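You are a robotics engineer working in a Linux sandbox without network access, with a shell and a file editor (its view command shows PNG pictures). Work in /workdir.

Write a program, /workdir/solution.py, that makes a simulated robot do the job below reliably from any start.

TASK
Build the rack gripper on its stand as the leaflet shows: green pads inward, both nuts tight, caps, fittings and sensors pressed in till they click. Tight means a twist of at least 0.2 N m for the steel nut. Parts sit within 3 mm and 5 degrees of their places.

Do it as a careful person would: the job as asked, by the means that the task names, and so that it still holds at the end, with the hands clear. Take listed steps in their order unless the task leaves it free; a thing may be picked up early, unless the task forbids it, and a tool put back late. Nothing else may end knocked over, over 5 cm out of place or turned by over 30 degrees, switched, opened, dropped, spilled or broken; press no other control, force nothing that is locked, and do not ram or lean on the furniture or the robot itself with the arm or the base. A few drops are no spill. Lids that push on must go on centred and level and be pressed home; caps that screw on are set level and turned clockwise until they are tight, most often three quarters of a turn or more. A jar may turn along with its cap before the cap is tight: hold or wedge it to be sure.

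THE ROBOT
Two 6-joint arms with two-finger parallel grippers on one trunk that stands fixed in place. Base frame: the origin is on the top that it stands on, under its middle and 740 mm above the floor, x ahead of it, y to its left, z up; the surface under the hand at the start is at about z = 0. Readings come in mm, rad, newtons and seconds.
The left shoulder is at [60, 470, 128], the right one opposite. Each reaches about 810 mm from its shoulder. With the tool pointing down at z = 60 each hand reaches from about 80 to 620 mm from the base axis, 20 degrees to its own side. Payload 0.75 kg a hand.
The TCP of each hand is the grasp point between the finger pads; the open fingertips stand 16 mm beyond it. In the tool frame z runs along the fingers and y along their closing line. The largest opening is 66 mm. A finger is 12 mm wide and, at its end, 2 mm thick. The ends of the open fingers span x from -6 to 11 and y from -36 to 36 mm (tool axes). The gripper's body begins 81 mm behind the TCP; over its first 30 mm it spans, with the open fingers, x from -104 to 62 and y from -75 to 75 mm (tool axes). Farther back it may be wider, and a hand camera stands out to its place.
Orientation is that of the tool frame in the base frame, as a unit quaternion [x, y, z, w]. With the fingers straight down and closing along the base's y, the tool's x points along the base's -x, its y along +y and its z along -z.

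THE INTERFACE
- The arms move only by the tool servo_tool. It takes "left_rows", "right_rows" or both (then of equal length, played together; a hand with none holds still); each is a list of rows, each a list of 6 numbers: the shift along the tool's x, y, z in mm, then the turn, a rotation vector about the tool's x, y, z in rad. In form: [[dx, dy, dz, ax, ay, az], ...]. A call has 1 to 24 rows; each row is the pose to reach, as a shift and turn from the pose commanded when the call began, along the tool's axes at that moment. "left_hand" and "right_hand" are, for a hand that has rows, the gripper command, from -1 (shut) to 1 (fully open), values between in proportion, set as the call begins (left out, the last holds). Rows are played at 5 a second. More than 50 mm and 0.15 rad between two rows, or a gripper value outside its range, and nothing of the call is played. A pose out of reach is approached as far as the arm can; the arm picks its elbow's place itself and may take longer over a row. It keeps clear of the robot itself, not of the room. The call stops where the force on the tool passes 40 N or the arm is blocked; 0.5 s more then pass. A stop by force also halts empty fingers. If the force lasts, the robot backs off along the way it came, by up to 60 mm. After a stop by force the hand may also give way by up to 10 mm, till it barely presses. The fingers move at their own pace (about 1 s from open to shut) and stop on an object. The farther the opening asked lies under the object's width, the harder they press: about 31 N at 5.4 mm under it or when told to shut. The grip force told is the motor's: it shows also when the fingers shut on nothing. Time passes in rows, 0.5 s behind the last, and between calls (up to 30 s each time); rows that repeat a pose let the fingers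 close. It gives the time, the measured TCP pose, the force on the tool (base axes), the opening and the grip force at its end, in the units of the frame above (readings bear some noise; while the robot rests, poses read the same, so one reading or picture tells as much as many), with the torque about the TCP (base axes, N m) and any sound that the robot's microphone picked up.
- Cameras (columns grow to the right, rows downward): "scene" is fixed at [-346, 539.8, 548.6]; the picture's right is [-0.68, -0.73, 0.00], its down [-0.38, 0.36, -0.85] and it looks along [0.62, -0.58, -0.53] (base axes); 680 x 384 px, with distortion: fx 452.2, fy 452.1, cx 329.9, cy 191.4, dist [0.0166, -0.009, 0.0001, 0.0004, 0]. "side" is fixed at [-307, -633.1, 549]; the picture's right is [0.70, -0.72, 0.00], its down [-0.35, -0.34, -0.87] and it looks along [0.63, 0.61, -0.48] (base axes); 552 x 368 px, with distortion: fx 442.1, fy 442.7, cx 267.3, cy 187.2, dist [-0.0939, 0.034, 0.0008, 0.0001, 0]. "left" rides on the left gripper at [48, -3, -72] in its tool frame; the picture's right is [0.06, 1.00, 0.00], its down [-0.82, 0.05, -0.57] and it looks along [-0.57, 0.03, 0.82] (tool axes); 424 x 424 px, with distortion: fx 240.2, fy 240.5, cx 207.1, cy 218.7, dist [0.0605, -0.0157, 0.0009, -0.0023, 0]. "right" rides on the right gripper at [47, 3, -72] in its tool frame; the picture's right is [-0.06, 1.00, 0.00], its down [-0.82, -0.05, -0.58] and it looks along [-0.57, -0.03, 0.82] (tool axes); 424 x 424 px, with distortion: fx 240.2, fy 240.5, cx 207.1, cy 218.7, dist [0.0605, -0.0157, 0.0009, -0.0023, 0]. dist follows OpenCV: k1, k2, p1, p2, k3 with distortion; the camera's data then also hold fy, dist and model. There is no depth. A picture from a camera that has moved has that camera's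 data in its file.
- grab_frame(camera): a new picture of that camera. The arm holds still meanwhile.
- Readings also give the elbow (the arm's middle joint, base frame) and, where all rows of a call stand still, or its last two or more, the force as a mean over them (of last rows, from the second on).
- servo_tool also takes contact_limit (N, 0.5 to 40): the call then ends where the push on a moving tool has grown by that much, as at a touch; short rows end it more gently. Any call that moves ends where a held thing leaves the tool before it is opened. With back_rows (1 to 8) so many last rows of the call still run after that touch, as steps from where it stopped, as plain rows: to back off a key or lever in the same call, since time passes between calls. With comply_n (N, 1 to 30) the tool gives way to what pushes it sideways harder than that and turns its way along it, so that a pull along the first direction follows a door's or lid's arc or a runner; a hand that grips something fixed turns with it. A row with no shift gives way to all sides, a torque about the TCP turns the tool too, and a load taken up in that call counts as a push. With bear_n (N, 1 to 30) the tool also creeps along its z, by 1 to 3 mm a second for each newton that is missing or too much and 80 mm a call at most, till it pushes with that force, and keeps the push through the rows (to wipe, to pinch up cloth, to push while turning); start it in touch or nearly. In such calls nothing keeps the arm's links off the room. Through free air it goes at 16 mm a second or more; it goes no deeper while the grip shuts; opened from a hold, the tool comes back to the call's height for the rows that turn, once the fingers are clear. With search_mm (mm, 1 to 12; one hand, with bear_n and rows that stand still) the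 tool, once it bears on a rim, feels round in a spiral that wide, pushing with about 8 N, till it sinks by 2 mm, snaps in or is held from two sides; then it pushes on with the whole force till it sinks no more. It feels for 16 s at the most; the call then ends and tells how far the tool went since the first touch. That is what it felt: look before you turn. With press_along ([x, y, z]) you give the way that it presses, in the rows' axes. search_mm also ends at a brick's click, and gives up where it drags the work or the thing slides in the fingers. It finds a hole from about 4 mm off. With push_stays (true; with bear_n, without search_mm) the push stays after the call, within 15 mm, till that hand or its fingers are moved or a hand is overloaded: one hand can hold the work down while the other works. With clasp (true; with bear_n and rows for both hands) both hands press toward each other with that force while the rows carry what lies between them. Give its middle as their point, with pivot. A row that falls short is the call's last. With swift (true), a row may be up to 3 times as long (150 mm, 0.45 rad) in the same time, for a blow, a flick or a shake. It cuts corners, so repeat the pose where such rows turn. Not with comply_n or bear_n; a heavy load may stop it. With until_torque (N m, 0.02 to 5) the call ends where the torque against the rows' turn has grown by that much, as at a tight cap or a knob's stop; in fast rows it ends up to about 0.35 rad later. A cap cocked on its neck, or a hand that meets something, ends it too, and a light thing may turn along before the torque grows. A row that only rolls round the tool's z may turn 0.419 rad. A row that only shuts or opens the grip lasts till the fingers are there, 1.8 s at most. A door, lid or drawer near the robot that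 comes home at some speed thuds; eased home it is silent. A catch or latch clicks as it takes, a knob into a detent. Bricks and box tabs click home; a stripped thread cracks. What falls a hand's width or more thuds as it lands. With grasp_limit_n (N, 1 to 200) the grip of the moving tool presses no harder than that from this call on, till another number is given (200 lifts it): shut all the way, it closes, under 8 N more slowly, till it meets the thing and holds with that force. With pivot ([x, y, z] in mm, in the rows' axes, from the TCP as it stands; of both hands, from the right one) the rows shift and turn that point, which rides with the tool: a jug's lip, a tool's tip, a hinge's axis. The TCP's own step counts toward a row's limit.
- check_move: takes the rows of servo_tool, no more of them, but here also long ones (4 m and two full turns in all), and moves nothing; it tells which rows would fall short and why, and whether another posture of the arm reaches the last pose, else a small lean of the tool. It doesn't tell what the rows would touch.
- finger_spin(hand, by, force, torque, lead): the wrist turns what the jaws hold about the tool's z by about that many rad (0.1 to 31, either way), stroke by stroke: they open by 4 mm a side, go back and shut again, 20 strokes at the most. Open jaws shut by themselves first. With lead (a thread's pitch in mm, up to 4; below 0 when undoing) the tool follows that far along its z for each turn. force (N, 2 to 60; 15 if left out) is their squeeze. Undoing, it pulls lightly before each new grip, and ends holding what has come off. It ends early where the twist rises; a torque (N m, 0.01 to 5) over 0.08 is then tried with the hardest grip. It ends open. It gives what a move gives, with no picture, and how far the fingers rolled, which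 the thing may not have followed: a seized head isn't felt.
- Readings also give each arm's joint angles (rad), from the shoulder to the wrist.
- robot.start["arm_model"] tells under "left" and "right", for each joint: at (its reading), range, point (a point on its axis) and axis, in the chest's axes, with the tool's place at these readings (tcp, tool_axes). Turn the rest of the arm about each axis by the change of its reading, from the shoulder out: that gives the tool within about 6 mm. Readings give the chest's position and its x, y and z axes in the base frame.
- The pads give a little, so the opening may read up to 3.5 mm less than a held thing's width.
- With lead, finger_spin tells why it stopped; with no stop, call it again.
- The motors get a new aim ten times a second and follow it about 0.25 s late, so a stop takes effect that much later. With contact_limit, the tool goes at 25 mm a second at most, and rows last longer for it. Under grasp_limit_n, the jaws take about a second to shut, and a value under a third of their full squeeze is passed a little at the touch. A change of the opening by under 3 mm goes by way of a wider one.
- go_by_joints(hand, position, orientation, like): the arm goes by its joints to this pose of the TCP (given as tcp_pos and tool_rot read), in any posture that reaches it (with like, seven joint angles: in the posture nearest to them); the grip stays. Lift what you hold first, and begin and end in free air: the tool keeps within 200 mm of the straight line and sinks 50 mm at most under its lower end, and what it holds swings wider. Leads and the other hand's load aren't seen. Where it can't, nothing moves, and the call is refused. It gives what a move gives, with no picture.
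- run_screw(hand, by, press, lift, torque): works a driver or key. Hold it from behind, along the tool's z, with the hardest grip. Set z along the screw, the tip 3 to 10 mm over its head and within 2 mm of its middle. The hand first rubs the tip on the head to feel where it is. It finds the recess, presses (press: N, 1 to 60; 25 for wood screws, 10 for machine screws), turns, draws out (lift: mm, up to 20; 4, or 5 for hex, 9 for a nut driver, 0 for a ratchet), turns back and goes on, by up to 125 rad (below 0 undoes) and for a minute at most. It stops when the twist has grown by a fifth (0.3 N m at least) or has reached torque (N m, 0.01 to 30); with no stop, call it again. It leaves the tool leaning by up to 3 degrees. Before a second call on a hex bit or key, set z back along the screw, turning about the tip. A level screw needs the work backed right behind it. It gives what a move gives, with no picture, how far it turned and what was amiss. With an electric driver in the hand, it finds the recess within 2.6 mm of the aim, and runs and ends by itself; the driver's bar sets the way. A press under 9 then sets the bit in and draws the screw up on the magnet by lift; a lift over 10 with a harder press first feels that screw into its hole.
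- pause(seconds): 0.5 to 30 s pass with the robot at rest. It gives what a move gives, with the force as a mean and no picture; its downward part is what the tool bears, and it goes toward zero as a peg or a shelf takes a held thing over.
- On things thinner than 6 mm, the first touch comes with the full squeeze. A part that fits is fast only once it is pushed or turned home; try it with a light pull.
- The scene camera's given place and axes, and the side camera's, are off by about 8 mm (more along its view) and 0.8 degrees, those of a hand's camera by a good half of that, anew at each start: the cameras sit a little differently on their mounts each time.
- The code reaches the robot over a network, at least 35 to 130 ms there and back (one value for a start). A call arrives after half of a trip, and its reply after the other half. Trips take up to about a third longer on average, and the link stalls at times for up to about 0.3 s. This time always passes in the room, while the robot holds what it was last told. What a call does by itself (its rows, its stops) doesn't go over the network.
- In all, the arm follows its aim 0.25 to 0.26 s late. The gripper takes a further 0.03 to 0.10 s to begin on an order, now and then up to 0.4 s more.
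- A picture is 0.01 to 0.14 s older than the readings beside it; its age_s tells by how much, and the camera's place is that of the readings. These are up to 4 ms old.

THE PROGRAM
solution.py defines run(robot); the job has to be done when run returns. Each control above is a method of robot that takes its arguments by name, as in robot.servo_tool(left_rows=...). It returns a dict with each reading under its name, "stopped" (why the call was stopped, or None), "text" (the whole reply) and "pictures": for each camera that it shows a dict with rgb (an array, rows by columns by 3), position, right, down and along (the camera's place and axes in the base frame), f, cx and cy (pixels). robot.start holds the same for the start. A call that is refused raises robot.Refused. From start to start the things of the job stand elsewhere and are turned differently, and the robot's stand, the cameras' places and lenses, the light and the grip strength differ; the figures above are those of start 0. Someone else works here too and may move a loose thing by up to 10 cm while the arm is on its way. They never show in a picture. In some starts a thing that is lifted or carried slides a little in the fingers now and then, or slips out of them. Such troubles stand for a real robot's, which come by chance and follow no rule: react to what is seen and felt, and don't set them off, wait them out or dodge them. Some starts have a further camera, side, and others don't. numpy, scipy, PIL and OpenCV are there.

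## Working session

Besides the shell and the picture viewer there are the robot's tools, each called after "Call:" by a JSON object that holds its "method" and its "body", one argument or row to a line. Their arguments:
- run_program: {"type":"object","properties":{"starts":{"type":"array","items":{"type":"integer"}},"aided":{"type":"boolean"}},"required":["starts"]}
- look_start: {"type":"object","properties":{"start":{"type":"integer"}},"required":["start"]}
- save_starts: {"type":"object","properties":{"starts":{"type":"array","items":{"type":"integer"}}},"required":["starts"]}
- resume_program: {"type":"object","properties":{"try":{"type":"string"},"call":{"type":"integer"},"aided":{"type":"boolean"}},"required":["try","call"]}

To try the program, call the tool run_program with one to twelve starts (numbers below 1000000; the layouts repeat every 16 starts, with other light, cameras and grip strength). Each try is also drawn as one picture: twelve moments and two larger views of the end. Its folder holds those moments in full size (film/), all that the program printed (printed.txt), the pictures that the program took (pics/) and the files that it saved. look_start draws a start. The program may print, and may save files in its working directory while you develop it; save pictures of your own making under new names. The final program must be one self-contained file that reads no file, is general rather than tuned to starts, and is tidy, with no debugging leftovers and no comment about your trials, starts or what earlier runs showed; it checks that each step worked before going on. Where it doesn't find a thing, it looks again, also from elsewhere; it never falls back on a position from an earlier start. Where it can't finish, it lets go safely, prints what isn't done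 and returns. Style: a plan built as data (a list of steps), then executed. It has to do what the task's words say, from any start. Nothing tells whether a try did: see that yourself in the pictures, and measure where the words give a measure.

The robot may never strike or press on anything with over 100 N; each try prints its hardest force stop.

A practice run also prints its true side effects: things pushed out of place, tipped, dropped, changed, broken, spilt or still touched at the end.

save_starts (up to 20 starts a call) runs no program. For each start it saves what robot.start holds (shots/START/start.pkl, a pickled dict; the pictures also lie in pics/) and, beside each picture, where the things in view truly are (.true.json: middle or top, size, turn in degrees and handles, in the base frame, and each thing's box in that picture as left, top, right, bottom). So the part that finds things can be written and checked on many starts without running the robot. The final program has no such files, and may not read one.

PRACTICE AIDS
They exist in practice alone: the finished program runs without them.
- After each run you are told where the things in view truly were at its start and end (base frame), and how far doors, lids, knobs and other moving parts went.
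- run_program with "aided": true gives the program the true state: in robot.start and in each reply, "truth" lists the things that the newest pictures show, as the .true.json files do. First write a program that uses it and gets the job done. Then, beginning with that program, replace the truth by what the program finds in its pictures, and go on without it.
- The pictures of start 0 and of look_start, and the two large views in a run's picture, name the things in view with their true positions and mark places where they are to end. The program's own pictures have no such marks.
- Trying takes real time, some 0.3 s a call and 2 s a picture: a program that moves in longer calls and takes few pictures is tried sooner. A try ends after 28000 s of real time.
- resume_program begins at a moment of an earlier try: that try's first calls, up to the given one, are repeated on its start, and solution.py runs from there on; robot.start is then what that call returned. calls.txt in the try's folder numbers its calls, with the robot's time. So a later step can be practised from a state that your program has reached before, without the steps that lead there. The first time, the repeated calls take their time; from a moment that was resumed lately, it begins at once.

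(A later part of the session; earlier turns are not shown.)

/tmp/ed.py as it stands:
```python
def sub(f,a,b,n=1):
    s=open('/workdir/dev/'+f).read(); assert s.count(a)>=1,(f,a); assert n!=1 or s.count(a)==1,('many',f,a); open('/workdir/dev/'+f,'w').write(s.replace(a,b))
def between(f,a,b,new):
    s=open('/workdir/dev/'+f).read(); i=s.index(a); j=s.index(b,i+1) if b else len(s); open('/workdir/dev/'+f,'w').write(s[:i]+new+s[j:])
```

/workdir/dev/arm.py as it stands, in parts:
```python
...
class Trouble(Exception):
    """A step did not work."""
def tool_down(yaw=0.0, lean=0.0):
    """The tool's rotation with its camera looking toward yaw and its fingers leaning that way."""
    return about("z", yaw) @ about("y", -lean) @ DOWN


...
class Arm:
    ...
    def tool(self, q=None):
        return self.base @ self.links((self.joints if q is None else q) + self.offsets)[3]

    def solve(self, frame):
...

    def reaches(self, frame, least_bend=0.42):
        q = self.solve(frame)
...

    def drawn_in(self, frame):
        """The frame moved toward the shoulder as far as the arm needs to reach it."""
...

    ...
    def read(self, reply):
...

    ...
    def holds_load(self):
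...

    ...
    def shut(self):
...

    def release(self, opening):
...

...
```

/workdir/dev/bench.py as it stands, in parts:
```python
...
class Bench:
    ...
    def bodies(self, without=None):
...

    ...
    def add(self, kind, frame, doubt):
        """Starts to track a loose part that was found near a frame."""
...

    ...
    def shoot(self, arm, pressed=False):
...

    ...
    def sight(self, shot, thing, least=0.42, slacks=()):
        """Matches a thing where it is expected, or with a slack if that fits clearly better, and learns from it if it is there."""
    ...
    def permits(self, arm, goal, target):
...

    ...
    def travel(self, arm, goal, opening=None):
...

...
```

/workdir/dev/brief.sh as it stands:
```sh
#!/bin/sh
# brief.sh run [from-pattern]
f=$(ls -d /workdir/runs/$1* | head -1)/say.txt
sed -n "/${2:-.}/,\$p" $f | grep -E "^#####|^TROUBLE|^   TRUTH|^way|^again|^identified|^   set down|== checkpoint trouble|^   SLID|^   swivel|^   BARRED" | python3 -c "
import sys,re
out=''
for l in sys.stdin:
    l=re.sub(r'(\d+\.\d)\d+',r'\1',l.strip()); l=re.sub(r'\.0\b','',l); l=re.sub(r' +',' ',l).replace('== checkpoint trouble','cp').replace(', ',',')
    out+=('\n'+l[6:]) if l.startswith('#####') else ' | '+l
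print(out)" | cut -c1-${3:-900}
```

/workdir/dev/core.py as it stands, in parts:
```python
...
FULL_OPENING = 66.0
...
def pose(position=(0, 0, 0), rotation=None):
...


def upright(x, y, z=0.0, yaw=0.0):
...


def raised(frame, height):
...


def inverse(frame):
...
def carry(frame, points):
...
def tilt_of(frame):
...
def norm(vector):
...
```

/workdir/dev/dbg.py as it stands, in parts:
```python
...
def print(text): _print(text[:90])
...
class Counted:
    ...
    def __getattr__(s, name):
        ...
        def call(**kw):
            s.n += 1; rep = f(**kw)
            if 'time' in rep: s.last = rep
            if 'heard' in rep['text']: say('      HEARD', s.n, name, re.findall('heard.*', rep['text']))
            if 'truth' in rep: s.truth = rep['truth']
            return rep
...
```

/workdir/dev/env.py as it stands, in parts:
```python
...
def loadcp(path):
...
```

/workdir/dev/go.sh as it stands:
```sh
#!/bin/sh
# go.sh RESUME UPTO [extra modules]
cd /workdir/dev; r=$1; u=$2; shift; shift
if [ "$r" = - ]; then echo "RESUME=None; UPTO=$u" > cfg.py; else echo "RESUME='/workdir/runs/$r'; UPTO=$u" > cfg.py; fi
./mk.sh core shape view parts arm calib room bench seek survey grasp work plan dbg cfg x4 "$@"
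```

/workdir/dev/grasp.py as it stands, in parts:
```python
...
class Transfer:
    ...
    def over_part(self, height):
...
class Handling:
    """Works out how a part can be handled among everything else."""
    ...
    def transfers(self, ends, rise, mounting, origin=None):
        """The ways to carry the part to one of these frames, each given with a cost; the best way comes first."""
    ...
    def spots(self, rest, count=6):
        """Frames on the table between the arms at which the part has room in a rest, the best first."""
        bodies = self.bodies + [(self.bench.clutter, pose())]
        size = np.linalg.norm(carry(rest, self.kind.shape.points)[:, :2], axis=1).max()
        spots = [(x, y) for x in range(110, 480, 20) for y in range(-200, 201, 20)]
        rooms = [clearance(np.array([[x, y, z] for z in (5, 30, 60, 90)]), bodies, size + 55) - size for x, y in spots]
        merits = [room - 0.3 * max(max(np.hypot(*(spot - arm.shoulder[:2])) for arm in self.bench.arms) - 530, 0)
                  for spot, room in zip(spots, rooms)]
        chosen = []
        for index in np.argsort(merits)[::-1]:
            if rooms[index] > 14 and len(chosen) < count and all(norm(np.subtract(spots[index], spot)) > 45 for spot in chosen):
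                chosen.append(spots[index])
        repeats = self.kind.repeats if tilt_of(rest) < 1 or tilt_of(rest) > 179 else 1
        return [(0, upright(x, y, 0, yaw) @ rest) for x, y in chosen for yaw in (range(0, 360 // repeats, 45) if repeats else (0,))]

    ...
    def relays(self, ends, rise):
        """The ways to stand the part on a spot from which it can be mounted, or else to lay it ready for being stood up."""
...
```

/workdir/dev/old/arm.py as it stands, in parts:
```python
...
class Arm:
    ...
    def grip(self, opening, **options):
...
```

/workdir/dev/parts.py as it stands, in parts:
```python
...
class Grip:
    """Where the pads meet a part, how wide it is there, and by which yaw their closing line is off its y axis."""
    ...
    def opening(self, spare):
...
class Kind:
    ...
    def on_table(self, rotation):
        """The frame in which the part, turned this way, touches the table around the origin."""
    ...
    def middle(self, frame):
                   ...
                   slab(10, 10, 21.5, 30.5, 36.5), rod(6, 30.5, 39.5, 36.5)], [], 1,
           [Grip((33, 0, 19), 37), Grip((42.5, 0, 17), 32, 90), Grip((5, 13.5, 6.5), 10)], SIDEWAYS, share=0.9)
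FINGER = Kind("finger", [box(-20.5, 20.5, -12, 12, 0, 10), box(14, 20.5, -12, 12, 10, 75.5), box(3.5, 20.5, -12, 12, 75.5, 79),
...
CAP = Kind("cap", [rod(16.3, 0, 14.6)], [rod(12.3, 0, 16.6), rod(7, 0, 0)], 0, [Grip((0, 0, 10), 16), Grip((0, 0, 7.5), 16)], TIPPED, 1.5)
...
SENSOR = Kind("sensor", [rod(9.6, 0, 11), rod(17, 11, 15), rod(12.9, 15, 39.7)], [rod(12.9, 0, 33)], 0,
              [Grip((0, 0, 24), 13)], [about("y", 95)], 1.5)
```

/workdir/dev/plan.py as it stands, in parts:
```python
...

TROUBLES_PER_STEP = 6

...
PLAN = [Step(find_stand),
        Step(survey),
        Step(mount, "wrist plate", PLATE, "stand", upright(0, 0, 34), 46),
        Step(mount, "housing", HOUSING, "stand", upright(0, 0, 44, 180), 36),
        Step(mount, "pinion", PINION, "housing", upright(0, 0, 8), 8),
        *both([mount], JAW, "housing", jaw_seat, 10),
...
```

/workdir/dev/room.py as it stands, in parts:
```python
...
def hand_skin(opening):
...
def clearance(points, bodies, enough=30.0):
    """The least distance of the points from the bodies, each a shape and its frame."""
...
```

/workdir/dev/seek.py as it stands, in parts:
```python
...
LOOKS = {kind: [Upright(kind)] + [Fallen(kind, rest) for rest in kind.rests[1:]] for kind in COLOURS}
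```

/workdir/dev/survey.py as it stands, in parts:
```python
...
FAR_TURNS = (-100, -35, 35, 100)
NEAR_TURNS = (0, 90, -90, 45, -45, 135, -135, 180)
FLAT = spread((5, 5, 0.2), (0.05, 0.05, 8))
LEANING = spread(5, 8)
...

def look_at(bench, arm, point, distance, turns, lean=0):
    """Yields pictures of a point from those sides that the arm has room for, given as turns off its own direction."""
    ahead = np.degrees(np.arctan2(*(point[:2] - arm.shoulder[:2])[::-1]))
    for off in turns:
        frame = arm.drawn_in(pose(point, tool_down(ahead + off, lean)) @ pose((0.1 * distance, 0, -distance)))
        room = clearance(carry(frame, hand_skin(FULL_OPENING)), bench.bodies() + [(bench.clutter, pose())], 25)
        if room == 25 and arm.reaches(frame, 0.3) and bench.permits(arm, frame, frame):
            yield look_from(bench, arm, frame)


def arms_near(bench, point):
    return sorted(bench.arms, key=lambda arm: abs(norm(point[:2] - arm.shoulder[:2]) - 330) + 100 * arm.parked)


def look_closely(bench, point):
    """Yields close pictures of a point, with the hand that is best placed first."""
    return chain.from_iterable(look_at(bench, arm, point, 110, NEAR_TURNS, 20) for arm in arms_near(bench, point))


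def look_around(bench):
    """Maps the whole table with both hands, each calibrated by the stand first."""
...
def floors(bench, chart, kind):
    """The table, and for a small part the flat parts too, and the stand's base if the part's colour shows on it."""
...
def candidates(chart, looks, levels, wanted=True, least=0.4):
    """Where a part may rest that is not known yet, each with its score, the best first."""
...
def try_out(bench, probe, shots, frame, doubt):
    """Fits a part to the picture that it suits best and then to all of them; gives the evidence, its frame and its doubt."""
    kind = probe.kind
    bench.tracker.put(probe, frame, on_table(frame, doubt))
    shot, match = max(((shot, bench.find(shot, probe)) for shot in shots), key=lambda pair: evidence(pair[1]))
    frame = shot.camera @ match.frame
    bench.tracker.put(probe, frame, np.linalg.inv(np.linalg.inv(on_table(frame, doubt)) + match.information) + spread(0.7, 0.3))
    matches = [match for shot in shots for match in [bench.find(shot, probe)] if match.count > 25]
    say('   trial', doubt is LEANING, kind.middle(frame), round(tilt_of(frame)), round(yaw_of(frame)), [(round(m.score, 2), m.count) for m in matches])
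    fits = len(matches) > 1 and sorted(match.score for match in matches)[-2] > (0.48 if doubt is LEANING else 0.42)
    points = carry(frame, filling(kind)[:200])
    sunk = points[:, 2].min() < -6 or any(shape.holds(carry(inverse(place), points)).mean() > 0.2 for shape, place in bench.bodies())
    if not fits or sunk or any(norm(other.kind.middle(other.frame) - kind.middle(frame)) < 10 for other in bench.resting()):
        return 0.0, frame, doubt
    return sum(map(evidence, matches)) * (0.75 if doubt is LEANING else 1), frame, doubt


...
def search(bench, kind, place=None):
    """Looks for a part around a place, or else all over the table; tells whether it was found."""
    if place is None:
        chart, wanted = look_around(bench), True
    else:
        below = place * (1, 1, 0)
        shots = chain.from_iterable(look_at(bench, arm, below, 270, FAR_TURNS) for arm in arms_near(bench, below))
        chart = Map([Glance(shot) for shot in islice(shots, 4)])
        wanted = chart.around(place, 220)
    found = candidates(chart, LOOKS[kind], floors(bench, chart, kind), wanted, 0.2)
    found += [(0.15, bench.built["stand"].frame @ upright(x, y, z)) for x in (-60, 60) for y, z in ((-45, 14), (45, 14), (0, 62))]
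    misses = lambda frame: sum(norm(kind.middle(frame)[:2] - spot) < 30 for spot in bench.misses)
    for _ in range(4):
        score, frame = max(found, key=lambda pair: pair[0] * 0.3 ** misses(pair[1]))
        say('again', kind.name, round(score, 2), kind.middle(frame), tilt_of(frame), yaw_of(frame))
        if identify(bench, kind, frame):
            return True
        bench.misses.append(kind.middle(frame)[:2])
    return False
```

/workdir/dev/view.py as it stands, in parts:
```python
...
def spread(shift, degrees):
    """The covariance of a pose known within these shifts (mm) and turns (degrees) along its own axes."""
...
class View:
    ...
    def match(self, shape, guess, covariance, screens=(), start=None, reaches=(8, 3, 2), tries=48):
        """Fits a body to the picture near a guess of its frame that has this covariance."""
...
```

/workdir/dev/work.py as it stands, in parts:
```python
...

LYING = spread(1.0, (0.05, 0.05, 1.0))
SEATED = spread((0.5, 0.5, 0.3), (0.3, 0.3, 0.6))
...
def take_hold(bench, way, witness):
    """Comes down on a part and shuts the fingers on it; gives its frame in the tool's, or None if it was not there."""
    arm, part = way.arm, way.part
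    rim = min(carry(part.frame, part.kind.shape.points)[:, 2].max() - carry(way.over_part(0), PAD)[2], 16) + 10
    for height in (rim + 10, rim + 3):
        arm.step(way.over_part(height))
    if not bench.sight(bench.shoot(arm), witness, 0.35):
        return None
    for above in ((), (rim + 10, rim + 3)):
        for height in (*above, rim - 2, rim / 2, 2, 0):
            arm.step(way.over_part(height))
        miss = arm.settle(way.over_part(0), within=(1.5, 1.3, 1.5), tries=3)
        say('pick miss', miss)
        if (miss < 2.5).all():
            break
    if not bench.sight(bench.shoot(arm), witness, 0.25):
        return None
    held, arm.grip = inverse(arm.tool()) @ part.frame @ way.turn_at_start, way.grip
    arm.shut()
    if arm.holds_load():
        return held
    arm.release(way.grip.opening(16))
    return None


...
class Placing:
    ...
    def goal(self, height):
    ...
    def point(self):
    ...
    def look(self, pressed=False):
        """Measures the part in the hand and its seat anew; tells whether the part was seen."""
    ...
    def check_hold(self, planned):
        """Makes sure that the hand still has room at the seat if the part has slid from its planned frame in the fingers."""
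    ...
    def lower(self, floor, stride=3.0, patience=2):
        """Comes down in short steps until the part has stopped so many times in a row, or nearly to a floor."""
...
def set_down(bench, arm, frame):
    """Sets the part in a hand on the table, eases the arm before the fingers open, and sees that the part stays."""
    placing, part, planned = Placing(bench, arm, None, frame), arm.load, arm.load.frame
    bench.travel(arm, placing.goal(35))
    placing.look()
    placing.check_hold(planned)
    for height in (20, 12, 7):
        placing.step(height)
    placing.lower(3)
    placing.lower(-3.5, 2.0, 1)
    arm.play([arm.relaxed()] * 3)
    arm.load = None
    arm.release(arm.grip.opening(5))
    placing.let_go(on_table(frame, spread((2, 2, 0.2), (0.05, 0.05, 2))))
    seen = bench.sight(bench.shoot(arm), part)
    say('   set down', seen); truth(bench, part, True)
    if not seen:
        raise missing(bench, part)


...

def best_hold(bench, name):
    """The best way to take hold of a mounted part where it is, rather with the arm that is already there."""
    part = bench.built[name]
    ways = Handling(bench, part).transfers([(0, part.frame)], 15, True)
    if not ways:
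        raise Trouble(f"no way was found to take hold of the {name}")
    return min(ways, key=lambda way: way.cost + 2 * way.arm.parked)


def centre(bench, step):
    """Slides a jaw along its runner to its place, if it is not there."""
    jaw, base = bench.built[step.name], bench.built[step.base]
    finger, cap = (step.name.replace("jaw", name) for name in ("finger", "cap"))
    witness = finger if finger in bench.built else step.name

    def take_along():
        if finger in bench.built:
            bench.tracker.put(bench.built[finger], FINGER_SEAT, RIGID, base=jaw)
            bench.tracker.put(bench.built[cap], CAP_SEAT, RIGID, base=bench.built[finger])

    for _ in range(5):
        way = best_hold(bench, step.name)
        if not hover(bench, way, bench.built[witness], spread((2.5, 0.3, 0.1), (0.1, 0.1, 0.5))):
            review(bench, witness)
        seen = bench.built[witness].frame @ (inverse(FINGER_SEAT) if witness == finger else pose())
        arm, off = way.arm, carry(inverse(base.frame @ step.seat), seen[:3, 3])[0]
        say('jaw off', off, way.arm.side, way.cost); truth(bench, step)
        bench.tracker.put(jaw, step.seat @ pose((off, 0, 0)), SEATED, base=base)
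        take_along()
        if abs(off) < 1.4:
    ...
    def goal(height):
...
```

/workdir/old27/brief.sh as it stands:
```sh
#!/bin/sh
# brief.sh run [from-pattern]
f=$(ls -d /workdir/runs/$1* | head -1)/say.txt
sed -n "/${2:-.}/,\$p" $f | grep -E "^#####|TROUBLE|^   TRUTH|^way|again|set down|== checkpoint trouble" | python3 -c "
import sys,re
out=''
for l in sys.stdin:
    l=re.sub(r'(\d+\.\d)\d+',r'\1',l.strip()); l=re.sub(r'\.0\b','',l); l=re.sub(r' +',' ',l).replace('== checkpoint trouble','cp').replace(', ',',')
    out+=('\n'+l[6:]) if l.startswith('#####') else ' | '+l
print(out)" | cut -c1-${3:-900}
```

```bash
cd /workdir; sed -n 692,725p runs/032_start151/say.txt | cut -c1-190; sed -n 1,20p dev/t18.py
```

```text
TROUBLE the nut has slid too far in the fingers
   TRUTH [([299.0, -278.0, 8.0], -49.0, 0), ([366.0, 17.0, 123.0], -1.0, 30)]
== checkpoint trouble call 649 time 818.7
##### start on its stud: left nut
 652 l rows 27   pad [149.5   2.8  42.6] lag [-1  3 -1  1 11 -1] F [ 0.3 -2.8  4.5] w 25.1 
   654 see nut held 0.67 n107 [0.1 0.  0.1] [0. 0. 0.]
   654 see nut held 0.67 n107 [0.1 0.  0.1] [0. 0. 0.]
   654 see nut held wide 0.68 n107 [0.  0.  0.1] [0.1 0.  0. ]
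   654 see nut held wide 0.68 n107 [0.  0.  0.1] [0.1 0.2 0. ]
   654 see housing 0.04 n136 [ 2.2 -1.7 -1. ] [-0.1 -0.1 -0.3]
 655 l rows 4   pad [149.5   2.   22.8] lag [-1  4  2  3  3 -6] F [ 0.2 -2.9  4.9] w 25.1 
 656 l rows 2   pad [149.4   1.5  16.2] lag [-2  6 -3  2  8  0] F [-0.3 -2.2  4.8] w 25.1 
 657 l rows 2   pad [150.    1.5  11.8] lag [-1  7 -6 -4 11  6] F [-0.1 -2.   4.7] w 25.1 
 658 l rows 2   pad [150.1   1.7   8.5] lag [ 0  8 -5  1  8  6] F [ 0.7 -3.3  3.6] w 25.1 
 659 l rows 2   pad [149.9   2.    7.9] lag [ 0  6 -3  4  6  6] F [ 1. -2.  4.] w 25.1 
lowered to 3.5 [0.34 3.46 0.37]
 660 l rows 2   pad [149.9   2.    6.3] lag [ 0  4 -1  5  5  3] F [ 1.9 -1.8 10.2] w 25.1 
 661 l rows 2   pad [149.9   2.    6.3] lag [ 0 -1 -1  7  9  0] F [-0.5  2.8 10.9] w 25.1 
lowered to 1.9 [0.4  1.86 0.61]
 662 l rows 3   pad [150.1   1.5   6.4] lag [ 1 27  6 -2  1  4] F [ 0.9 -8.2 -1.8] w 25.1 
 663 l rows 3 open 32  pad [149.6   1.3   6.6] lag [ 0 26  8 -2  0  3] F [ 0.1  1.2 -2.4] w 32.1 
 664 l rows 3 open 57  pad [149.3   1.    6.7] lag [ 0 26  8 -2  0  6] F [ 1.5 -4.  -0.5] w 57.1 
 665 l rows 6   pad [150.1   0.1  54.2] lag [ 1 48  8  1 -1  3] F [ 0.4 -0.1 -6.5] w 57.1 
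   667 see nut 0.51 n139 [10.2  0.5 -6.3] [ 0.  -0.6 -0. ]
   set down True
   TRUTH [([299.0, -278.0, 8.0], -49.0, 0), ([153.0, -11.0, 8.0], -142.0, 0)]
##### start on its stud: left nut
way True left 5.99563770898572 lean 4.517745487845102e-06 yaw 75.84225723168932 [153.57  -9.22   2.72] [364.13  26.52  70.09] []
 671 l rows 11 open 43  pad [146.   13.7  84.9] lag [ 1  4 -3 -1  8  1] F [-0.4 -1.1  5.3] w 43.0 
   673 see stand 0.77 n55 [ 1.  -0.6 -0.8] [-0.  -0.2  0. ]
   673 see nut 0.32 n169 [ 1.7  0.1 -0.7] [-0.5 -0.1 -0.9]
TROUBLE the nut is not where it was
   TRUTH [([299.0, -278.0, 8.0], -49.0, 0), ([153.0, -11.0, 8.0], -142.0, 0)]
== checkpoint trouble call 674 time 848.0
exec(open('/workdir/dev/env.py').read())
b=loadcp('032_start154/cp_1219.pkl'); H=b.built['housing'].frame
for n,t in b.built.items(): print(n,difference(H,t.frame)*(1,1,1,57,57,57))
p=b.built['right jaw']; h=Handling(b,p)
for arm in b.arms:
  for grip,g in grasps(JAW,True):
    tool=p.frame@g; op=finger_skins(grip.opening(16)); fi=finger_skins(grip.width-1,grip.opening(16))
    print(arm.side,round(180-tilt_of(tool)),round(strain(arm,tool,15),1),h.crowding(arm,tool,15,grip,16),[(n,round(clearance(carry(tool,np.r_[fi,PALM_SKIN]),[(t.kind.shape,t.frame)],5),1)) for n,t in b.built.items() if clearance(carry(tool,np.r_[fi,PALM_SKIN]),[(t.kind.shape,t.frame)],5)<5])
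```

```bash
cd /workdir; sh dev/brief.sh 032_start150 "mount: left finger" 600 | head -40
```

```text
mount: left finger | BARRED right [ 221.8 -394.9 19.9] right hand would fall short: row 21 (row 21: the arm would meet the robot's body; short by 3 mm and 0 rad; no clear posture reaches the last pose he last pose from here; it does with the tool turned by [-0.2,0,0] rad about the base axes) | BARRED right [ 221.8 -394.9 19.9] right hand would fall short: row 21 (row 21: the arm would meet the robot's body; short by 3 mm and 0 rad; no clear posture reaches the last pose he last pose from here; it does with the tool turned by [-0.2,0,0] rad about the base axes) | BARRED right [ 221.8 -394.9 19.
mount: left finger | set down False | TRUTH [([122,-57,21],70,90),([229,-387,40],89,0)] | TROUBLE the finger is not where it was | TRUTH [([122,-57,21],70,90),([229,-387,40],89,0)] | cp call 1040 time 1403.5
mount: left finger | again finger 0.7 [ 286. -186. 9.6] 109.2 -90 | identified finger [ 304.9 -175 19.4] 91.3 121.5
mount: left finger | BARRED right [ 221.8 -394.9 19.9] right hand would fall short: row 18,19 (row 18: the arm would meet the robot's body; short by 5 mm and 0 rad; no clear posture reaches the last p last pose from here; it does with the tool turned by [-0.1,0.2,0] rad about the base axes) | BARRED right [ 221.8 -394.9 19.9] right hand would fall short: row 18,19 (row 18: the arm would meet the robot's body; short by 5 mm and 0 rad; no clear posture reaches the last p last pose from here; it does with the tool turned by [-0.1,0.2,0] rad about the base axes) | BARRED right [ 221.8 -394.9 19.9]
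mount: left finger | again finger 0.7 [134. -70. 20.5] 90 -162 | identified finger [161.4 -59.9 27.5] 79.6 31.1
mount: left finger | way False right 29.3 lean 80 yaw -45 [128.2 -80.1 20.4] [ 82 -72 20.5 ] [] | SLID [-0 0 -0 0.1 -4.2 0.1] | set down False | TRUTH [([145,-63,21],89,90),([119,-121,21],-49,90)] | TROUBLE the finger is not where it was | TRUTH [([145,-63,21],89,90),([119,-121,21],-49,90)] | cp call 1202 time 1641.3
mount: left finger | again finger 0.6 [ 114. -118. 9.6] 109.2 119.9 | identified finger [ 115.3 -119.7 21.8] 90.1 -58.4
mount: left finger | way False right 24 lean 50 yaw 134.9 [ 94.5 -86 21.9] [110. 140. 0.] [] | set down True | TRUTH [([145,-63,21],89,90),([112,138,40],135,0)] | way True left 4.4 lean 10 yaw 89 [109.7 139.3 0] [262.1 111.7 73.6] [] | TRUTH [([-73,-1,113],91,0)]
mount: right finger | TROUBLE no way was found to carry the finger | TRUTH [([145,-63,21],89,90),([263,111,113],91,0)] | cp call 1327 time 1823
mount: right finger | again finger 0.5 [ 439.3 -175.8 39.5 ] 0 162 | again finger 0.5 [252.8 -70.6 39.5 ] 1.7e-06 -138 | again finger 0.5 [293.2 -95 39.5 ] 0 96 | again finger 0.5 [ 500.3 -180.8 39.5 ] 0 -23.9
mount: right finger | again finger 0.5 [142. -50. 20.5] 90 96 | identified finger [141.2 -62 20.4] 90 91 | way False left 27.7 lean 60 yaw -44.9 [ 142 -101.5 20.5] [130. 80. 0.] [] | set down False | TRUTH [([131,79,40],-45,0),([263,111,113],91,0)] | TROUBLE the finger is not where it was | TRUTH [([131,79,40],-45,0),([263,111,113],91,0)] | cp call 1620 time 2342.1
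mount: right finger | again finger 0.8 [130.1 80.3 39.5 ] 0 -54 | identified finger [129.5 79.1 39.6] 0.4 -45
mount: right finger | way True left 4.2 lean 0 yaw -90.4 [129.2 79.2 0.1] [260.7 -30 74.8] [] | TRUTH [([70,-1,113],-91,0),([-73,-1,113],91,0)]
plug in: left cap | way True left 6.6 lean 19.9 yaw 90.1 [365.6 -51.3 -0.1] [261.4 102.3 83] [] | swivel 0.2 0.4 116 [ 4.6 0.5 1 -0.4 49.3 0.4] | SLID [-3.7 0.7 -0.2 0.9 48.3 -0.4] | TROUBLE the cap has slid too far in the fingers | TRUTH [([263,100,119],68,18),([406,-195,8],123,0)] | cp call 1744 time 2521.5
plug in: left cap | swivel 0 0.5 77 [ -4.8 -0.4 -1.9 0.1 -55.2 -0.1] | SLID [ 3.9 -0.4 6.5 -0.1 -55.1 0.8] | TROUBLE the cap has slid too far in the fingers | TRUTH [([129,87,45],112,20),([406,-195,8],123,0)] | cp call 1751 time 2537.2
plug in: left cap | set down True | TRUTH [([136,4,8],-162,0),([406,-195,8],123,0)]
plug in: left cap | way True left 7 lean 20 yaw 90.1 [131.1 2.2 -0] [261.4 101.7 84.5] [] | SLID [-3.3 0 4.7 0.4 -8.4 0] | TROUBLE the cap has slid too far in the fingers | TRUTH [([265,97,115],98,9),([406,-195,8],123,0)] | cp call 1818 time 2649.8
plug in: left cap | set down True | TRUTH [([134,1,8],-127,0),([406,-195,8],123,0)]
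plug in: left cap | way True left 7 lean 19.9 yaw 90.6 [129.6 0.3 -0] [262.1 102.7 84.8] [] | TRUTH [([-63,1,92],129,0)]
press home: left cap | TRUTH [([-63,1,92],129,0)]
plug in: right cap | way True right 9.2 lean 19.9 yaw -76 [ 401.4 -196.2 -0] [260 -24.3 84.4] [] | TRUTH [([-63,1,92],128,0),([59,-1,93],127,0)]
press home: right cap | TRUTH [([-63,1,92],128,0),([64,1,92],127,0)]
centre: left jaw | TRUTH [([-26,1,72],89,0),([27,1,72],-90,0)] | TRUTH [([-25,1,72],90,0),([27,1,72],-90,0)] | TRUTH [([-25,1,72],90,0),([27,1,72],-90,0)]
centre: right jaw | TRUTH [([-25,1,72],90,0),([27,1,72],-90,0)] | TRUTH [([-25,1,72],90,0),([22,-1,72],-90,0)] | TRUTH [([-25,1,72],90,0),([22,-1,72],-90,0)]
plug in: left fitting | way True left 3 lean 10 yaw -0.4 [359 19.1 0] [219.7 108.4 49.5] [] | TRUTH [([-71,-42,62],-43,0)]
press home: left fitting | TRUTH [([-71,-42,62],-43,0)]
plug in: right fitting | way True right 13.4 lean 20 yaw -135.4 [64.4 38.2 0.1] [218.6 -31.5 49.4] [] | SLID [ 0.6 -0 1 -1.1 -5.7 -0] | SLID [ 0.6 -0 1 -1.5 -6. -0] | SLID [ 0.7 -0.1 0.9 -1.8 -6 -0] | SLID [ 0.7 -0.1 0.9 -2 -6 -0] | SLID [ 0.7 -0.1 0.9 -2 -6 -0] | SLID [ 0.4 -0.5 9 -2.4 -9.6 -0.1] | TROUBLE the fitting has slid too far in the fingers | TRUTH [([222,109,62],-43,0),([222,-32,115],60,3)] | cp call 2146 time 3122
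plug in: right fitting | set down True | TRUTH [([222,109,62],-43,0),([113,-38,14],166,0)]
plug in: right fitting | way True right 3 lean 10 yaw -0.4 [109.8 -37.9 -0] [218.6 -31.7 49.4] [] | TRUTH [([-71,-42,62],-43,0),([69,-42,62],-45,0)]
press home: right fitting | TRUTH [([-71,-42,62],-43,0),([69,-42,62],-45,0)]
plug in: left sensor | way True right 8.8 lean 29.9 yaw -75.4 [ 448.2 -255 0] [303.6 107.6 47.4] [] | TROUBLE the sensor is not where it was | TRUTH [([452,-253,20],19,0),([568,-257,20],83,0)] | cp call 2229 time 3254.1
plug in: left sensor | again sensor 0.9 [ 447.9 -254. 19.8] 0 0 | identified sensor [ 448.2 -255.2 19.4] 0.5 0
plug in: left sensor | way True right 8.7 lean 30 yaw -75.3 [ 448.4 -255.2 -0.3] [303.5 107.7 47.4] [] | TROUBLE the sensor is not where it was | TRUTH [([451,-254,20],30,0),([568,-257,20],83,0)] | cp call 2283 time 3340.7
plug in: left sensor | again sensor 0.9 [ 445.9 -254. 19.8] 0 0 | identified sensor [ 446.3 -255.5 19.2] 0.5 0
plug in: left sensor | way True right 8.7 lean 30 yaw -75.3 [ 446.4 -255.5 -0.5] [303.4 107.9 47.4] [] | TROUBLE the sensor is not where it was | TRUTH [([451,-254,20],30,0),([568,-257,20],83,0)] | cp call 2337 time 3430.7
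plug in: left sensor | again sensor 0.9 [ 445.9 -254. 19.8] 0 0 | identified sensor [ 446.5 -255.6 19.2] 0.4 -0
plug in: left sensor | way True right 8.7 lean 30 yaw -75.3 [ 446.6 -255.6 -0.6] [303.4 107.9 47.5 ] [] | TROUBLE the sensor is not where it was | TRUTH [([450,-255,20],30,0),([568,-257,20],83,0)] | cp call 2391 time 3519.8
plug in: left sensor | again sensor 0.9 [ 445.9 -256. 19.8] 0 0 | identified sensor [ 446.1 -255.8 19] 0.5 0
plug in: left sensor | way True right 8.7 lean 30 yaw -75.3 [ 446.3 -255.8 -0.8] [303.4 108. 47.5 ] [] | TRUTH [([-70,42,66],-30,0)]
```

```bash
cd /workdir/dev; cat > /tmp/e1.py <<'EOF'
exec(open('/tmp/ed.py').read())
sub('parts.py',"[Grip((33, 0, 19), 37), Grip((42.5, 0, 17), 32, 90),","[Grip((33, 0, 19), 37), Grip((38, 0, 19), 37), Grip((42.5, 0, 17), 32, 90),")
sub('parts.py',"[Grip((0, 0, 24), 13)]","[Grip((0, 0, 26), 13)]")
between('work.py','def best_hold','def centre','''def best_hold(bench, step):
    """The best way to take hold of a mounted part and bring it home, rather with the arm that is already there."""
    handling, ends = Handling(bench, bench.built[step.name]), [(0, bench.built[step.base].frame @ step.seat)]
    ways = handling.transfers(ends, 15, True) or handling.transfers(ends, 15, False)
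    if not ways:
        raise Trouble(f"no way was found to take hold of the {step.name}")
    return min(ways, key=lambda way: way.cost + 2 * way.arm.parked)


''')
sub('work.py','best_hold(bench, step.name)','best_hold(bench, step)',3)
sub('work.py','LYING = spread(1.0, (0.05, 0.05, 1.0))','LYING = spread((4, 4, 1), (0.05, 0.05, 2))\nTOPPLED = spread((8, 8, 0.1), (0.05, 0.05, 10))')
sub('work.py','''    held, arm.grip = inverse(arm.tool()) @ part.frame @ way.turn_at_start, way.grip
    arm.shut()
    if arm.holds_load():
        return held
    arm.release(way.grip.opening(16))
    return None
''','''    for _ in range(2):
        held, arm.grip = inverse(arm.tool()) @ part.frame @ way.turn_at_start, way.grip
        arm.shut()
        if arm.holds_load():
            return held
        arm.release(way.grip.opening(16))
        arm.step(raised(arm.tool(), 3))
    return None
''')
sub('work.py','''    bench.travel(arm, placing.goal(35))
    placing.look()
    placing.check_hold(planned)
    for height in (20, 12, 7):
        placing.step(height)
    placing.lower(3)
''','''    bench.travel(arm, placing.goal(45))
    placing.look()
    placing.check_hold(planned)
    placing.lower(7, 10.0, 1)
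    placing.lower(3)
    if placing.height() > 10:
        bench.misses.append(part.kind.middle(frame)[:2])
        raise Trouble(f"something is in the way of the {part.kind.name}")
''')
sub('work.py','seen = bench.sight(bench.shoot(arm), part)\n','seen = bench.sight(bench.shoot(arm), part, slacks=[on_table(frame, TOPPLED)])\n')
sub('work.py','TOPPLED','SHIFTED',2)
sub('grasp.py','''        merits = [room''','''        rooms = [min([room] + [norm(spot - miss) - size - 15 for miss in self.bench.misses[-6:]]) for spot, room in zip(spots, rooms)]
        merits = [room''')
between('survey.py','def look_at','def arms_near','''def look_at(bench, arm, point, distance, turns, leans=(0,), shortfall=np.inf):
    """Yields pictures of a point from those sides that the arm has room for, given as turns off its own direction."""
    ahead = np.degrees(np.arctan2(*(point[:2] - arm.shoulder[:2])[::-1]))
    for off in turns:
        for lean in leans:
            wanted = pose(point, tool_down(ahead + off, lean)) @ pose((0.1 * distance, 0, -distance))
            frame = arm.drawn_in(wanted)
            room = clearance(carry(frame, hand_skin(FULL_OPENING)), bench.bodies() + [(bench.clutter, pose())], 25)
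            if room == 25 and norm(frame - wanted) < shortfall and arm.reaches(frame, 0.3) and bench.permits(arm, frame, frame):
                yield look_from(bench, arm, frame)
                break


''')
sub('survey.py','look_at(bench, arm, point, 110, NEAR_TURNS, 20)','look_at(bench, arm, point, 110, NEAR_TURNS, (20, 35, 50), 35)')
sub('survey.py','''    fits = len(matches) > 1 and sorted(match.score for match in matches)[-2] > (0.48 if doubt is LEANING else 0.42)
''','''    scores = sorted(match.score for match in matches)
    fits = len(scores) > 1 and scores[0] > 0.26 and scores[-2] > (0.48 if doubt is LEANING else 0.42)
''')
sub('survey.py','''    if place is None:
        chart, wanted = look_around(bench), True
    else:''','''    found = [(0.15, bench.built["stand"].frame @ upright(x, y, z)) for x in (-60, 60) for y, z in ((-45, 14), (45, 14), (0, 62))]
    if place is None:
        chart, wanted = look_around(bench), True
    else:''')
sub('survey.py','''    found = candidates(chart, LOOKS[kind], floors(bench, chart, kind), wanted, 0.2)
    found += [(0.15, bench.built["stand"].frame @ upright(x, y, z)) for x in (-60, 60) for y, z in ((-45, 14), (45, 14), (0, 62))]
''','''        found.append((0.4, pose(below - kind.middle(pose()) * (1, 1, 0))))
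    found += candidates(chart, LOOKS[kind], floors(bench, chart, kind), wanted, 0.2)
''')
sub('plan.py','TROUBLES_PER_STEP = 6','TROUBLES_PER_STEP = 10')
EOF
python3 /tmp/e1.py
cat > t19.py <<'EOF'
exec(open('/workdir/dev/env.py').read())
b=loadcp('032_start154/cp_1219.pkl')
step=[s for s in PLAN if s.action is centre][3]
for dx in (0,-1,-2):
    b.built['right jaw'].frame=b.built['right jaw'].frame@pose((dx,0,0))
    for n in ('right finger','right cap'): b.built[n].frame=pose(b.built['right jaw'].frame[:3,0]*dx)@b.built[n].frame
    try:
        w=best_hold(b,step); print(dx,w.arm.side,w.cost,w.grip.pinch,180-tilt_of(w.over_part(0)))
    except Trouble as t: print(dx,t)
cps=sorted(glob.glob('/workdir/runs/032_start152/cp_*.pkl'),key=lambda f:int(re.findall(r'cp_(\d+)',f)[0]))
b=loadcp(cps[-1].split('runs/')[1])
step=[s for s in PLAN if s.action is plug_in][1]
for xy in ((705,-273),(730,-273),(750,-300),(690,-150),(700,-50)):
    p=b.add(CAP,upright(*xy),FLAT); ends=[(0,b.built[step.base].frame@step.seat)]
    h=Handling(b,p); print(xy,'direct',[(w.arm.side,round(w.cost,1)) for w in h.transfers(ends,18,True)[:2]],'relay',[(w.arm.side,round(w.cost,1),round(180-tilt_of(w.over_part(0)))) for w in h.relays(ends,18)[:2]])
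    b.loose.remove(p)
    b.permits=lambda *a: True
    look_from=lambda bench,arm,frame: (arm.side,np.round(frame[:3,3]).tolist(),round(180-tilt_of(frame)))
    print(list(islice(look_closely(b,np.array([*xy,8.])),3)))
EOF
python3 t19.py
```

```text
0 left 14.728164786743397 [33.  0. 19.] 9.972799196288832
-1 left 13.650297651259939 [38.  0. 19.] 9.972799196288832
-2 left 14.514136583071082 [38.  0. 19.] 9.972799196288832
(705, -273) direct [('right', np.float64(25.8))] relay [('right', np.float64(28.4), 30), ('right', np.float64(28.4), 30)]
[('right', [671.0, -337.0, 92.0], 35)]
(730, -273) direct [] relay [('right', np.float64(31.7), 40), ('right', np.float64(31.7), 40)]
[]
(750, -300) direct [] relay [('right', np.float64(32.4), 40), ('right', np.float64(32.6), 40)]
[]
(690, -150) direct [] relay []
[]
(700, -50) direct [] relay []
[]
```

```bash
cd /workdir/dev; cat > t20.py <<'EOF'
exec(open('/workdir/dev/env.py').read())
cps=sorted(glob.glob('/workdir/runs/032_start152/cp_*.pkl'),key=lambda f:int(re.findall(r'cp_(\d+)',f)[0]))
b=loadcp(cps[-1].split('runs/')[1]); arm=b.arms[1]; print(b.built['stand'].frame[:3,3])
point=np.array([705,-273,8.]); ahead = np.degrees(np.arctan2(*(point[:2] - arm.shoulder[:2])[::-1]))
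for off in (0,45,-45,90,-90):
  for lean in (20,35,50):
    wanted = pose(point, tool_down(ahead + off, lean)) @ pose((11, 0, -110)); frame=arm.drawn_in(wanted); sk=carry(frame, hand_skin(FULL_OPENING))
    print(off,lean,round(norm(frame-wanted)),round(clearance(sk,b.bodies(),25)),round(clearance(sk,[(b.clutter,pose())],25)),round(sk[:,2].min()),arm.reaches(frame,0.3),arm.solve(frame),arm.offsets[2])
EOF
python3 t20.py
```

```text
[358.3  -13.86   0.36]
0 20 0 1 25 89 True [ 0.31  0.8   0.77 -0.01  1.18  0.03] 0.0020362896397632005
0 35 0 19 25 73 True [ 0.31  0.54  1.38 -0.    0.57  0.03] 0.0020362896397632005
0 50 0 24 25 52 False [ 0.31  0.45  1.74  0.03  0.04 -0.  ] 0.0020362896397632005
45 20 37 21 25 89 True [ 0.17  0.82  0.74  0.28  1.34 -0.92] 0.0020362896397632005
45 35 0 25 25 73 True [ 0.07  0.82  0.87  0.56  1.13 -1.14] 0.0020362896397632005
45 50 0 25 25 52 True [-0.02  0.76  1.18  0.96  0.96 -1.55] 0.0020362896397632005
-45 20 37 0 25 89 True [ 0.45  0.82  0.74 -0.29  1.34  0.98] 0.0020362896397632005
-45 35 0 0 25 73 True [ 0.55  0.82  0.87 -0.57  1.13  1.21] 0.0020362896397632005
-45 50 0 0 25 52 True [ 0.64  0.76  1.18 -0.97  0.96  1.62] 0.0020362896397632005
90 20 124 25 25 89 True [ 0.14  0.82  0.74  0.34  1.6  -1.69] 0.0020362896397632005
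90 35 129 25 25 73 True [ 0.04  0.89  0.74  0.58  1.64 -1.79] 0.0020362896397632005
90 50 137 25 25 52 True [-0.04  0.99  0.74  0.81  1.69 -1.88] 0.0020362896397632005
-90 20 124 0 25 89 True [ 0.48  0.82  0.74 -0.35  1.6   1.76] 0.0020362896397632005
-90 35 129 0 25 73 True [ 0.58  0.89  0.73 -0.6   1.64  1.86] 0.0020362896397632005
-90 50 137 0 25 52 True [ 0.66  0.99  0.73 -0.83  1.69  1.95] 0.0020362896397632005
```

```bash
cd /workdir/dev; cat > /tmp/e2.py <<'EOF'
exec(open('/tmp/ed.py').read())
sub('survey.py','NEAR_TURNS = (0, 90, -90, 45, -45, 135, -135, 180)','NEAR_TURNS = (0, 90, -90, 45, -45, 135, -135, 180, 20, -20, 60, -60)')
sub('survey.py','''    return chain.from_iterable(look_at(bench, arm, point, 110, NEAR_TURNS, (20, 35, 50), 35) for arm in arms_near(bench, point))''','''    return chain.from_iterable(look_at(bench, arm, point, distance, NEAR_TURNS, (20, 35, 50), 0.35 * distance)
                               for distance in (110, 190) for arm in arms_near(bench, point))''')
EOF
python3 /tmp/e2.py; python3 t19.py | tail -10; cd ..; sed -n 1,40p dev/fake.py | cut -c1-200
```

```text
(705, -273) direct [('right', np.float64(25.8))] relay [('right', np.float64(28.4), 30), ('right', np.float64(28.4), 30)]
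[('right', [671.0, -337.0, 92.0], 35), ('right', [647.0, -316.0, 92.0], 35), ('right', [626.0, -297.0, 180.0], 20)]
(730, -273) direct [] relay [('right', np.float64(31.7), 40), ('right', np.float64(31.7), 40)]
[('right', [662.0, -308.0, 108.0], 20), ('right', [637.0, -300.0, 180.0], 20), ('right', [669.0, -382.0, 153.0], 35)]
(750, -300) direct [] relay [('right', np.float64(32.4), 40), ('right', np.float64(32.6), 40)]
[('right', [674.0, -351.0, 70.0], 50), ('right', [644.0, -326.0, 180.0], 20), ('right', [672.0, -406.0, 153.0], 35)]
(690, -150) direct [] relay []
[('right', [641.0, -300.0, 116.0], 50), ('right', [540.0, -101.0, 116.0], 50), ('right', [580.0, -178.0, 180.0], 20)]
(700, -50) direct [] relay []
[('right', [535.0, -75.0, 153.0], 35), ('left', [547.0, 28.0, 153.0], 35)]
# dry run of the whole plan against an ideal robot and ideal vision: catches plain coding errors
exec(open('/workdir/dev/off.py').read())
import traceback
quiet='-v' not in sys.argv
def say(*a):
    if not quiet or str(a[0]).startswith(('#','way','TROUBLE','again','   SLID')): print(*a)
truth=checkpoint=lambda *a: None
b=loadcp(sys.argv[1]); b.done=PLAN[:2]
class R:
    Refused=KeyError; n=0
    def __init__(s): s.P={a.side:a.read_pose(a.joints) for a in b.arms}; s.w={a.side:66 for a in b.arms}; s.start={}
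    def rep(s,text='',stopped=None):
        r=dict(text=text,stopped=stopped); s.n+=1
        for k,P in s.P.items(): r.update({k+'_tcp_pos':P[:3,3],k+'_tool_rot':Rotation.from_matrix(P[:3,:3]).as_quat(),k+'_ft_force':np.zeros(3),k+'_ft_torque':np.zeros(3),k+'_grip_width':s.w[k]})
        return r
    def servo_tool(s,**o):
        a=[a for a in b.arms if a.side+'_rows' in o][0]; rows=np.array(o[a.side+'_rows']); assert 1<=len(rows)<=24
        F=[pose()]+[nudge(pose(),r) for r in rows]; d=np.array([difference(x,y) for x,y in zip(F,F[1:])])
        assert np.linalg.norm(d[:,:3],axis=1).max()<50 and (np.linalg.norm(d[:,3:],axis=1).max()<0.15 or np.abs(d[:,3:5]).max()<1e-3), d
        q=a.read_joints(nudge(a.read_pose(a.aim),rows[-1])); q=q+np.array([0,10.5e-3+7.3e-5*(60*np.cos(q[1])+300*np.sin(q[1])),6e-3,0,1e-3,0])
        s.P[a.side]=a.read_pose(np.clip(a.joints,q-0.9*FRICTION_LAG,q+0.9*FRICTION_LAG))
        if a.side+'_hand' in o:
            w=33*(o[a.side+'_hand']+1); s.w[a.side]=w if w>1 else (a.grip.width-1.5 if a.grip else 0)
        return s.rep('heard: snap' if o.get('bear_n',0)==s.click else '', 'torque' if 'until_torque' in o else None)
    click=20
    def pause(s,**o): return s.rep()
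    def check_move(s,**o): return s.rep()
    def go_by_joints(s,**o): return s.rep()
for a in b.arms: a.sag=np.array([0,10.5,6,0,1,0])*1e-3
r=R(); b.robot=r
for a in b.arms: a.robot=r
class FakeShot:
    def __init__(s,arm): s.arm,s.joints,s.opening=arm,arm.joints.copy(),arm.opening
    camera=Shot.camera
Bench.shoot=lambda s,arm,p=0: FakeShot(arm)
def find(s,shot,thing,slack=0.0):
    seen=s.tracker.expect(shot,thing)[0]; s.screens(shot,thing)
    if thing.kind is NUT and thing in s.built.values(): seen=seen@pose((0,0,-1.0))
    return Match(seen,np.eye(6),0.9,100)
Bench.find=find
```

```bash
cd /workdir/dev; python3 - <<'EOF'
exec(open('/tmp/ed.py').read())
sub('dbg.py',"            s.n += 1; rep = f(**kw)\n","            if s.n > 2400: raise Trouble('out of time')\n            s.n += 1; rep = f(**kw)\n")
EOF
timeout 500 python3 fake.py 027_start113/cp_109.pkl | tail -4; ./go.sh - 99; cd ..; python3 dev/lint.py
```

```text
way True right 4.6926778744428725 lean 0.0 yaw -163.7396979635816 [ 316. -406.    0.] [361.87 -21.79  46.01] []
##### press home: right sensor
The gripper is built.
721 calls 89.05410957336426
2197 /workdir/solution.py
unused __getattr__
unused __str__
unused persistent_id
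unused persistent_load
unused run
```

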